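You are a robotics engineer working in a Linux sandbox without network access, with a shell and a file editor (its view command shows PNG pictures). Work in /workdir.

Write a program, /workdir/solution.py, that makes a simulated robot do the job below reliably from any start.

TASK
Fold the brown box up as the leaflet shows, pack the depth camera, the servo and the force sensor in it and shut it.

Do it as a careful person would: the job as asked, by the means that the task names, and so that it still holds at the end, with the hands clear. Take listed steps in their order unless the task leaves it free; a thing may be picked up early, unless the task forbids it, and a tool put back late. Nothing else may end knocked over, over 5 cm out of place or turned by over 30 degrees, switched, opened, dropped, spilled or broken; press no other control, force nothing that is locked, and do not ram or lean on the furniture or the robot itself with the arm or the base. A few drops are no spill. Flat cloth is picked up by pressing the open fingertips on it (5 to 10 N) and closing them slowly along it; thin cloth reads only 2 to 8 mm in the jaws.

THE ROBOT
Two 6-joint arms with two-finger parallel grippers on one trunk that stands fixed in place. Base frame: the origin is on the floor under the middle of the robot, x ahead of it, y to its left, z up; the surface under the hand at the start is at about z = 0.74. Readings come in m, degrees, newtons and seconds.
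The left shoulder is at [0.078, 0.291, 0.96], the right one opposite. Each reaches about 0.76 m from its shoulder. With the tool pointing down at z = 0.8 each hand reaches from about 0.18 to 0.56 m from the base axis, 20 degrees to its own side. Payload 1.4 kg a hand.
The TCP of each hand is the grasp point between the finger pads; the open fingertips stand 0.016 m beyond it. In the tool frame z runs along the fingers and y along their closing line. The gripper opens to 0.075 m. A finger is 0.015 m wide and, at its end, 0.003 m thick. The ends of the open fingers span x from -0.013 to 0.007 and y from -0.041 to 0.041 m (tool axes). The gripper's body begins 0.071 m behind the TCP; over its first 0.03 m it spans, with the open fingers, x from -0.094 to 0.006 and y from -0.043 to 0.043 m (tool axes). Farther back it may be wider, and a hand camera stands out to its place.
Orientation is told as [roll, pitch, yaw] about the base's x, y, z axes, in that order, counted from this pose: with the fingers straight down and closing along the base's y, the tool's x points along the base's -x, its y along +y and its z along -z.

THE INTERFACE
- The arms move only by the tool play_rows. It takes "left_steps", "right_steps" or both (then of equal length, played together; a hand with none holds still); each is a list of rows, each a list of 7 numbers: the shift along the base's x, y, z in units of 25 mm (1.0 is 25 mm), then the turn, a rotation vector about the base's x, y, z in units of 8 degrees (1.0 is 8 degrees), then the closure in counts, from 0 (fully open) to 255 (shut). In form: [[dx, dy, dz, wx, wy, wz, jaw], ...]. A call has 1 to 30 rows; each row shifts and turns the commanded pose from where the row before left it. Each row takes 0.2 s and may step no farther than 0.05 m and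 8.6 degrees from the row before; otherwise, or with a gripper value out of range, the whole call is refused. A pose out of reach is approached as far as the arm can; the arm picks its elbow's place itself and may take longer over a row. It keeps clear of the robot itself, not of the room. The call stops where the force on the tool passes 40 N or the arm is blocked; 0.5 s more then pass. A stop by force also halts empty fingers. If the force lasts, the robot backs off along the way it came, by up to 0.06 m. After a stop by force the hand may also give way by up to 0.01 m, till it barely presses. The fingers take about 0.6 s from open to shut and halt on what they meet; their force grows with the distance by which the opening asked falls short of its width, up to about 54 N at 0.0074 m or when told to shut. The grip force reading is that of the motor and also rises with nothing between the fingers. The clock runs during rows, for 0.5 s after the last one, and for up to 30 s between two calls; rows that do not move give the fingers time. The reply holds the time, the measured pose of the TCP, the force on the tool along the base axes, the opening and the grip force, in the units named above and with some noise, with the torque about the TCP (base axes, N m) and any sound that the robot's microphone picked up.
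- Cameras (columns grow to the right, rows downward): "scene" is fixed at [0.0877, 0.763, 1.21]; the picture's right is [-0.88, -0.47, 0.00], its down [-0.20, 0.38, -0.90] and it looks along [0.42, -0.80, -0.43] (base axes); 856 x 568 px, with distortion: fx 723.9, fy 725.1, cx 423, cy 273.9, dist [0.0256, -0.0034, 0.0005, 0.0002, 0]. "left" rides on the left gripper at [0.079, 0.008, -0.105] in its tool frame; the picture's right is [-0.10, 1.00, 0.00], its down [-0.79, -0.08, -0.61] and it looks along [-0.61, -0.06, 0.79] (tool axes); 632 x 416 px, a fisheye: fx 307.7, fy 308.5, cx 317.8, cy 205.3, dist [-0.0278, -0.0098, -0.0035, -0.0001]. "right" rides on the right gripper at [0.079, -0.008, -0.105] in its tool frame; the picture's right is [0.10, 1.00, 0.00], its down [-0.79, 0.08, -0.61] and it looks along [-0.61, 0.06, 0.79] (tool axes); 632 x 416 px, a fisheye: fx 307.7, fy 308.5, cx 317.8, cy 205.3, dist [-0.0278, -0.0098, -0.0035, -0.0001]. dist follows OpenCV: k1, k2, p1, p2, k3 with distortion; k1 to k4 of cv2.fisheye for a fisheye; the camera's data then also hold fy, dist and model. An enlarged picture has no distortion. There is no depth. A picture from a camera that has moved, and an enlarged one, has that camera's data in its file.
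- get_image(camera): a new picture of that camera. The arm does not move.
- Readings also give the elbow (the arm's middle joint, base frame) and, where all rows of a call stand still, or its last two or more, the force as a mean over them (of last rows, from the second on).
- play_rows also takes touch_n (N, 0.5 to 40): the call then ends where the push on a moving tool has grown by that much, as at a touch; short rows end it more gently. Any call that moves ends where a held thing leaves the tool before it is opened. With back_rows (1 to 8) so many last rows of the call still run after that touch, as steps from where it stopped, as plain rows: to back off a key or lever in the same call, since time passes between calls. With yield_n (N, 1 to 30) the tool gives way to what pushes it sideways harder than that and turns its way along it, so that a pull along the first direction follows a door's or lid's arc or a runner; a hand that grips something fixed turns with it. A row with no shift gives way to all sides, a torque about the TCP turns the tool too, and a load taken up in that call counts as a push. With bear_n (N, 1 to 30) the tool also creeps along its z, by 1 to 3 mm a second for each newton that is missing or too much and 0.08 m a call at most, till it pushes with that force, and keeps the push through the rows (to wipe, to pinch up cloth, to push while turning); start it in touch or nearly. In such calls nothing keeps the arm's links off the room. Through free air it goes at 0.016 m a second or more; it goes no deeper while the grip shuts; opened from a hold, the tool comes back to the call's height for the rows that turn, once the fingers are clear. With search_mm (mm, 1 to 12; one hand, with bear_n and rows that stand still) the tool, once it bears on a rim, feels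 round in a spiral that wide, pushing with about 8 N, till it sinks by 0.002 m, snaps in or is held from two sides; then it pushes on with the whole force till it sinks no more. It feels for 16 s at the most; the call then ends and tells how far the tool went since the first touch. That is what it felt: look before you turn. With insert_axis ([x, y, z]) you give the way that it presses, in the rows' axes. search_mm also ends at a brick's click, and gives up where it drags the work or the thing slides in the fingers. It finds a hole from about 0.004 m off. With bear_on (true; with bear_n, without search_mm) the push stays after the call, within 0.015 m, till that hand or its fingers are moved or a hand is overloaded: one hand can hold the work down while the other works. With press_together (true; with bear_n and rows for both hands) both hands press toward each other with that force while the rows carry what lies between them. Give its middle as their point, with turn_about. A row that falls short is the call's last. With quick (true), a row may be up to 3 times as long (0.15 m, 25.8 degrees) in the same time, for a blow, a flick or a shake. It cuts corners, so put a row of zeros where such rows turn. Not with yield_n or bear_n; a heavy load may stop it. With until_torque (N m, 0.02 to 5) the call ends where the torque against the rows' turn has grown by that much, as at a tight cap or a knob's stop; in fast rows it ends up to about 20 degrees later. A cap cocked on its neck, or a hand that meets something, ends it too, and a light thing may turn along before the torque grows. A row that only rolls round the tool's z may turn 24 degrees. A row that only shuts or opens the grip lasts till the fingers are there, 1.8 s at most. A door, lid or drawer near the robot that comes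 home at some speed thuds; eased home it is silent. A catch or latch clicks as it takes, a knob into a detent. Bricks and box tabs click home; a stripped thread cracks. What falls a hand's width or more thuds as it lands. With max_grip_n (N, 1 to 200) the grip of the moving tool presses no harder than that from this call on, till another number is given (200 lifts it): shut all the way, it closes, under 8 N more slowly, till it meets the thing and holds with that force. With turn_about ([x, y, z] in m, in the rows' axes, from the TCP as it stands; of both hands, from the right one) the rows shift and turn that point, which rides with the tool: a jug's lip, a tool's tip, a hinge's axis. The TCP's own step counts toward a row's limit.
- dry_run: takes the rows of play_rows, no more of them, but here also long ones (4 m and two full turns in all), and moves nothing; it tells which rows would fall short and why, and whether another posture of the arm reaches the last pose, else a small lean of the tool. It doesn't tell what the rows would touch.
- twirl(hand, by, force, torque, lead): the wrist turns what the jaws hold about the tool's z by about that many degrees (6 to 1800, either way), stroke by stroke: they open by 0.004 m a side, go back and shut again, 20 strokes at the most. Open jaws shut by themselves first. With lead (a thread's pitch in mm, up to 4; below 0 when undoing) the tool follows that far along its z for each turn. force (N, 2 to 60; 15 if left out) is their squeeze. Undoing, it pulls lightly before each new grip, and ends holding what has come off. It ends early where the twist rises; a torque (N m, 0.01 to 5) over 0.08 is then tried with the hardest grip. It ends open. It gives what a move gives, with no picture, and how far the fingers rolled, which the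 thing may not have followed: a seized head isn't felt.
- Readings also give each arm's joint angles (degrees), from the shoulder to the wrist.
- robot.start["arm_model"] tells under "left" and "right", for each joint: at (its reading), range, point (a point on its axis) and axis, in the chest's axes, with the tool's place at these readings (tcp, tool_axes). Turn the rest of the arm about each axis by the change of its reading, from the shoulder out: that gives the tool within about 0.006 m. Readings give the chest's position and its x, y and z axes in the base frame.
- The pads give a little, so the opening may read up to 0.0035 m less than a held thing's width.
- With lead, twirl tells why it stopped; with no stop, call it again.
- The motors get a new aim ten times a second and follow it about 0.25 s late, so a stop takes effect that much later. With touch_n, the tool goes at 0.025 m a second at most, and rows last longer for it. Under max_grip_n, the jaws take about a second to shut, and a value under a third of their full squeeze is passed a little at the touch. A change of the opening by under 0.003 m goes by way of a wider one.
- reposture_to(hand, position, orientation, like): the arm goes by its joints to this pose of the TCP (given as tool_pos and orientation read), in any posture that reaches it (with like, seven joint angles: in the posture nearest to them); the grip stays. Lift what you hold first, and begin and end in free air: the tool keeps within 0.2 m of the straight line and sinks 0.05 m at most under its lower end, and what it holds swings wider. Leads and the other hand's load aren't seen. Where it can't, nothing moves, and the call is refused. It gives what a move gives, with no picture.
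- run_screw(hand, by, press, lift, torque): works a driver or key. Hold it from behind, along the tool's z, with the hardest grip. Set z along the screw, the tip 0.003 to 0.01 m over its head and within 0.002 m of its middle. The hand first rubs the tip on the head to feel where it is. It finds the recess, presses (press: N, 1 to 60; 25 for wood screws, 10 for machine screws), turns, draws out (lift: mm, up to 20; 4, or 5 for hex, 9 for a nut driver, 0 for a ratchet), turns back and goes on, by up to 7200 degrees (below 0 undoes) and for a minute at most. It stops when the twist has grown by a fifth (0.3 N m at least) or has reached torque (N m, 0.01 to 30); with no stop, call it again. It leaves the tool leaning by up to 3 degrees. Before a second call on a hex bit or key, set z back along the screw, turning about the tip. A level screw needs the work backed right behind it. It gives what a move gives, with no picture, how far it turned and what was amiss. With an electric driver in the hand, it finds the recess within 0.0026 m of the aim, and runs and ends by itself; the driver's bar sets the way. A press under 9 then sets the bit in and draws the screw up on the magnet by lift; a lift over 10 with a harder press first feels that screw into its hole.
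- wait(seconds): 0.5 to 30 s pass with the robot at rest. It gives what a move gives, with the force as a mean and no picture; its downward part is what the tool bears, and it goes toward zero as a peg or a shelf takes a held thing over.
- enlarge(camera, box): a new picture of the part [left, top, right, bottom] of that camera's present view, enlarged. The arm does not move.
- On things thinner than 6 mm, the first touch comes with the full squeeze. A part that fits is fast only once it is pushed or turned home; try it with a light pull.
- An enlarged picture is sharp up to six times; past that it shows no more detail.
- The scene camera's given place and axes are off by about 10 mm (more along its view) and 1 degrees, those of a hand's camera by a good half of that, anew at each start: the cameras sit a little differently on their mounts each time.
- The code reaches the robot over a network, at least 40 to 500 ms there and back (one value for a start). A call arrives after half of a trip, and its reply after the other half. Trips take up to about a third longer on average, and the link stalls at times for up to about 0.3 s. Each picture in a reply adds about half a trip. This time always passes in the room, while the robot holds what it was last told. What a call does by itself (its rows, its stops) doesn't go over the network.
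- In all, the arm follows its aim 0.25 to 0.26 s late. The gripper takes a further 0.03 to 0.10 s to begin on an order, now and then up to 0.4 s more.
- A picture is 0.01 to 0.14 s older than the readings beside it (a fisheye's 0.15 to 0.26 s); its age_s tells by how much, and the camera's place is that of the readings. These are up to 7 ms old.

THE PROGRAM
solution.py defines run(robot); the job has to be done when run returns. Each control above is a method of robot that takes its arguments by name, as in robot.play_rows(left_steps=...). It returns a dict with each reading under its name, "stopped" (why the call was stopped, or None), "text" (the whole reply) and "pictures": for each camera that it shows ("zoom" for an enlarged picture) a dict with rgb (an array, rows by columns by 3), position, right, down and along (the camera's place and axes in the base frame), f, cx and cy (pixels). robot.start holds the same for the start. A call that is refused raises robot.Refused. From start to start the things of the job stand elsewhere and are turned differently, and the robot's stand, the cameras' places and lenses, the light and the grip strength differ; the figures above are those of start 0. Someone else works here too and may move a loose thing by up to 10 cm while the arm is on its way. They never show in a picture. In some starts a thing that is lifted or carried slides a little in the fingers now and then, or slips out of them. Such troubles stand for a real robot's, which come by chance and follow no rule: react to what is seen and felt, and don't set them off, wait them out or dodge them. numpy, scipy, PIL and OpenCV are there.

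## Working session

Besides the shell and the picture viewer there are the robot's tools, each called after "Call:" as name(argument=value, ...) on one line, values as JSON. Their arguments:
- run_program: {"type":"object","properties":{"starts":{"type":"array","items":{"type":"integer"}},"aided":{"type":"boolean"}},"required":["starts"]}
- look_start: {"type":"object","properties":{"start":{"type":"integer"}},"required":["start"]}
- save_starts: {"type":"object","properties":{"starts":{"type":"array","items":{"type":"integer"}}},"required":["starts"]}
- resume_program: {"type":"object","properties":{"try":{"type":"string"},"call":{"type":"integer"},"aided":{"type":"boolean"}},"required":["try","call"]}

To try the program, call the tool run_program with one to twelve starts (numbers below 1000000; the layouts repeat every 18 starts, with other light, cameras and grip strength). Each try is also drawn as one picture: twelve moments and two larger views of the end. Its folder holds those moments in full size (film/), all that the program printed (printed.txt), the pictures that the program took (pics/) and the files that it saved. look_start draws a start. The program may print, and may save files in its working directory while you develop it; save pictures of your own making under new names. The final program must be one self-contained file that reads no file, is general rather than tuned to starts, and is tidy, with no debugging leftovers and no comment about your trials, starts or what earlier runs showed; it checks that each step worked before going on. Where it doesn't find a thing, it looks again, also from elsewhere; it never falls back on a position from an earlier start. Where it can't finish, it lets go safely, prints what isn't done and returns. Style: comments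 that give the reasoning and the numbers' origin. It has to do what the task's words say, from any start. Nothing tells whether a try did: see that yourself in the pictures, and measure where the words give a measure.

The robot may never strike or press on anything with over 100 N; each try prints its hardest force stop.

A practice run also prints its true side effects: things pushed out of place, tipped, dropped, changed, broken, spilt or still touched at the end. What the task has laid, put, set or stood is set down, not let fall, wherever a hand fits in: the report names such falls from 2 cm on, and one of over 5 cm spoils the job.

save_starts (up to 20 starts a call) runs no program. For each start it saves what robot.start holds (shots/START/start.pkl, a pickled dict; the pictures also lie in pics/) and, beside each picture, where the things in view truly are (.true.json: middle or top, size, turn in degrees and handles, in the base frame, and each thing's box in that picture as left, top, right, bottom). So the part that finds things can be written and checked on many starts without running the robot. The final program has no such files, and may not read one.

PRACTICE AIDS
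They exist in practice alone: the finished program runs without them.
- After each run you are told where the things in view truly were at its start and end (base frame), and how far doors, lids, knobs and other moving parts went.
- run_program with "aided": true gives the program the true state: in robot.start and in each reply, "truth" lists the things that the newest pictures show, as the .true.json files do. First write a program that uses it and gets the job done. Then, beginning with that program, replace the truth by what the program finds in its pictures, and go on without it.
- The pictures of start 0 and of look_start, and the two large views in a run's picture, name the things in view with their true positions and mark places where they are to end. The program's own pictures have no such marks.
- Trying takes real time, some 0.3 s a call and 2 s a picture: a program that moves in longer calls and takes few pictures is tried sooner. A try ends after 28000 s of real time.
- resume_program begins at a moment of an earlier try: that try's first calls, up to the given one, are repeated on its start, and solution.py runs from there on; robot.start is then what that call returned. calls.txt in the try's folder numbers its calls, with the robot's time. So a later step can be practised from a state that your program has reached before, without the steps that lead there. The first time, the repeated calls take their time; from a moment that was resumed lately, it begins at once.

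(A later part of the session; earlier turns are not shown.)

View /workdir/chk_077_packed.png

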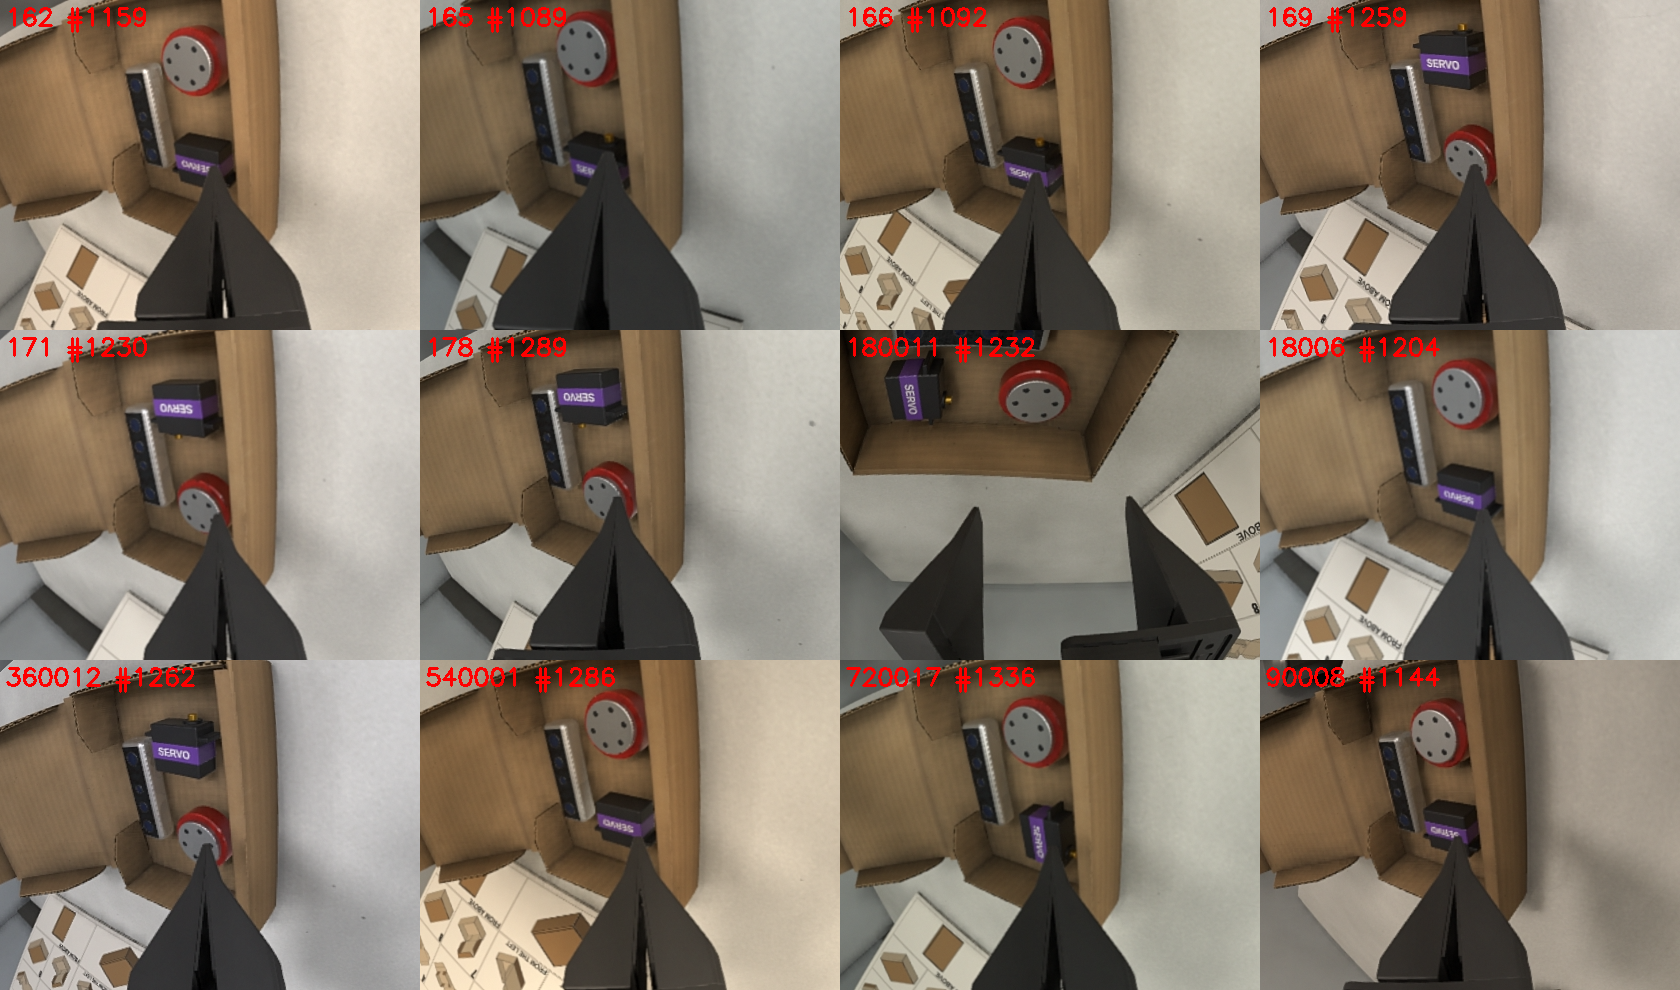

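View /workdir/chk_180011.png

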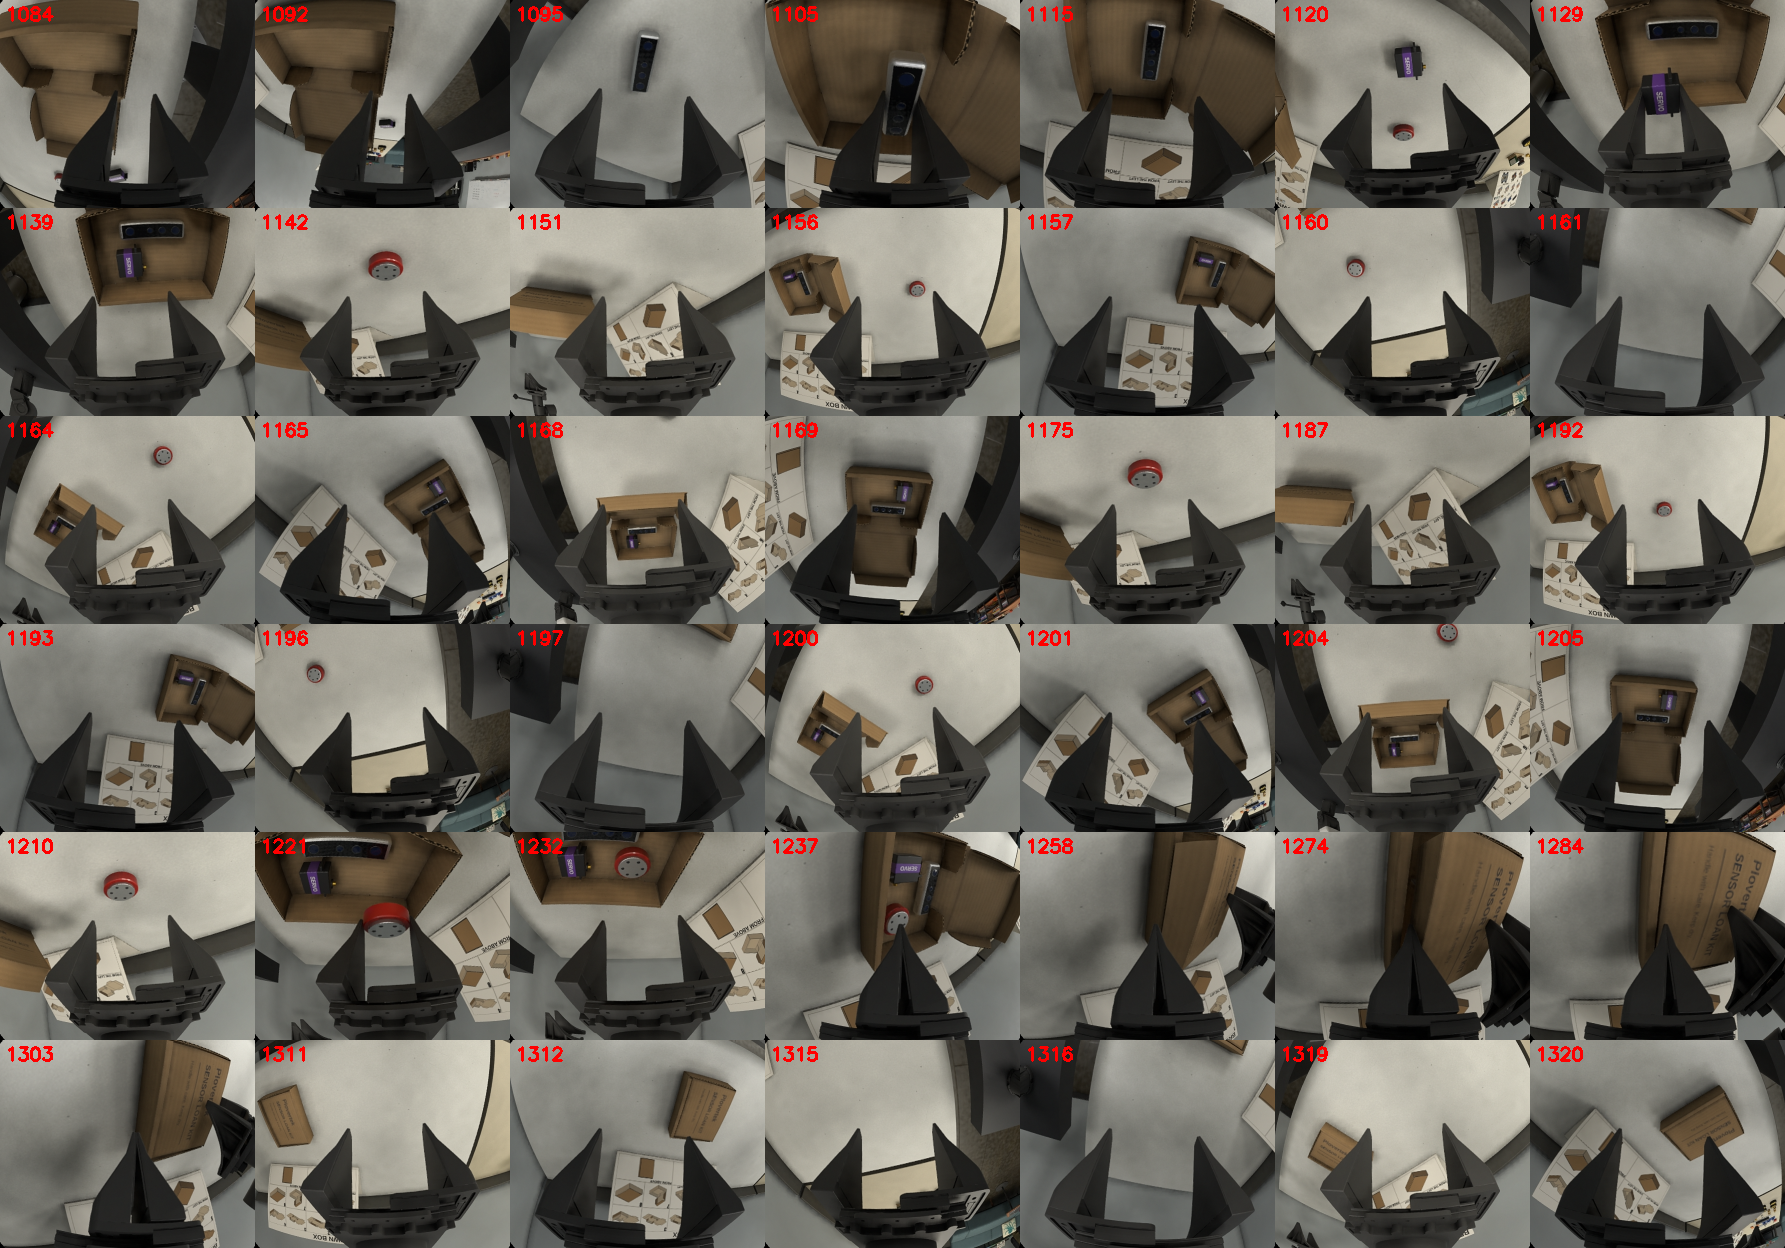

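```bash
cd /workdir && cmp solution.py runs/077_start162/solution.py && cmp solution.py runs/076_start163/solution.py && echo "same file as tested" && grep -nE "open\(|pickle|truth|imwrite|import " solution.py
```

```text
same file as tested
13:from contextlib import suppress
15:import cv2
16:import numpy as np
17:from scipy.spatial.transform import Rotation
```

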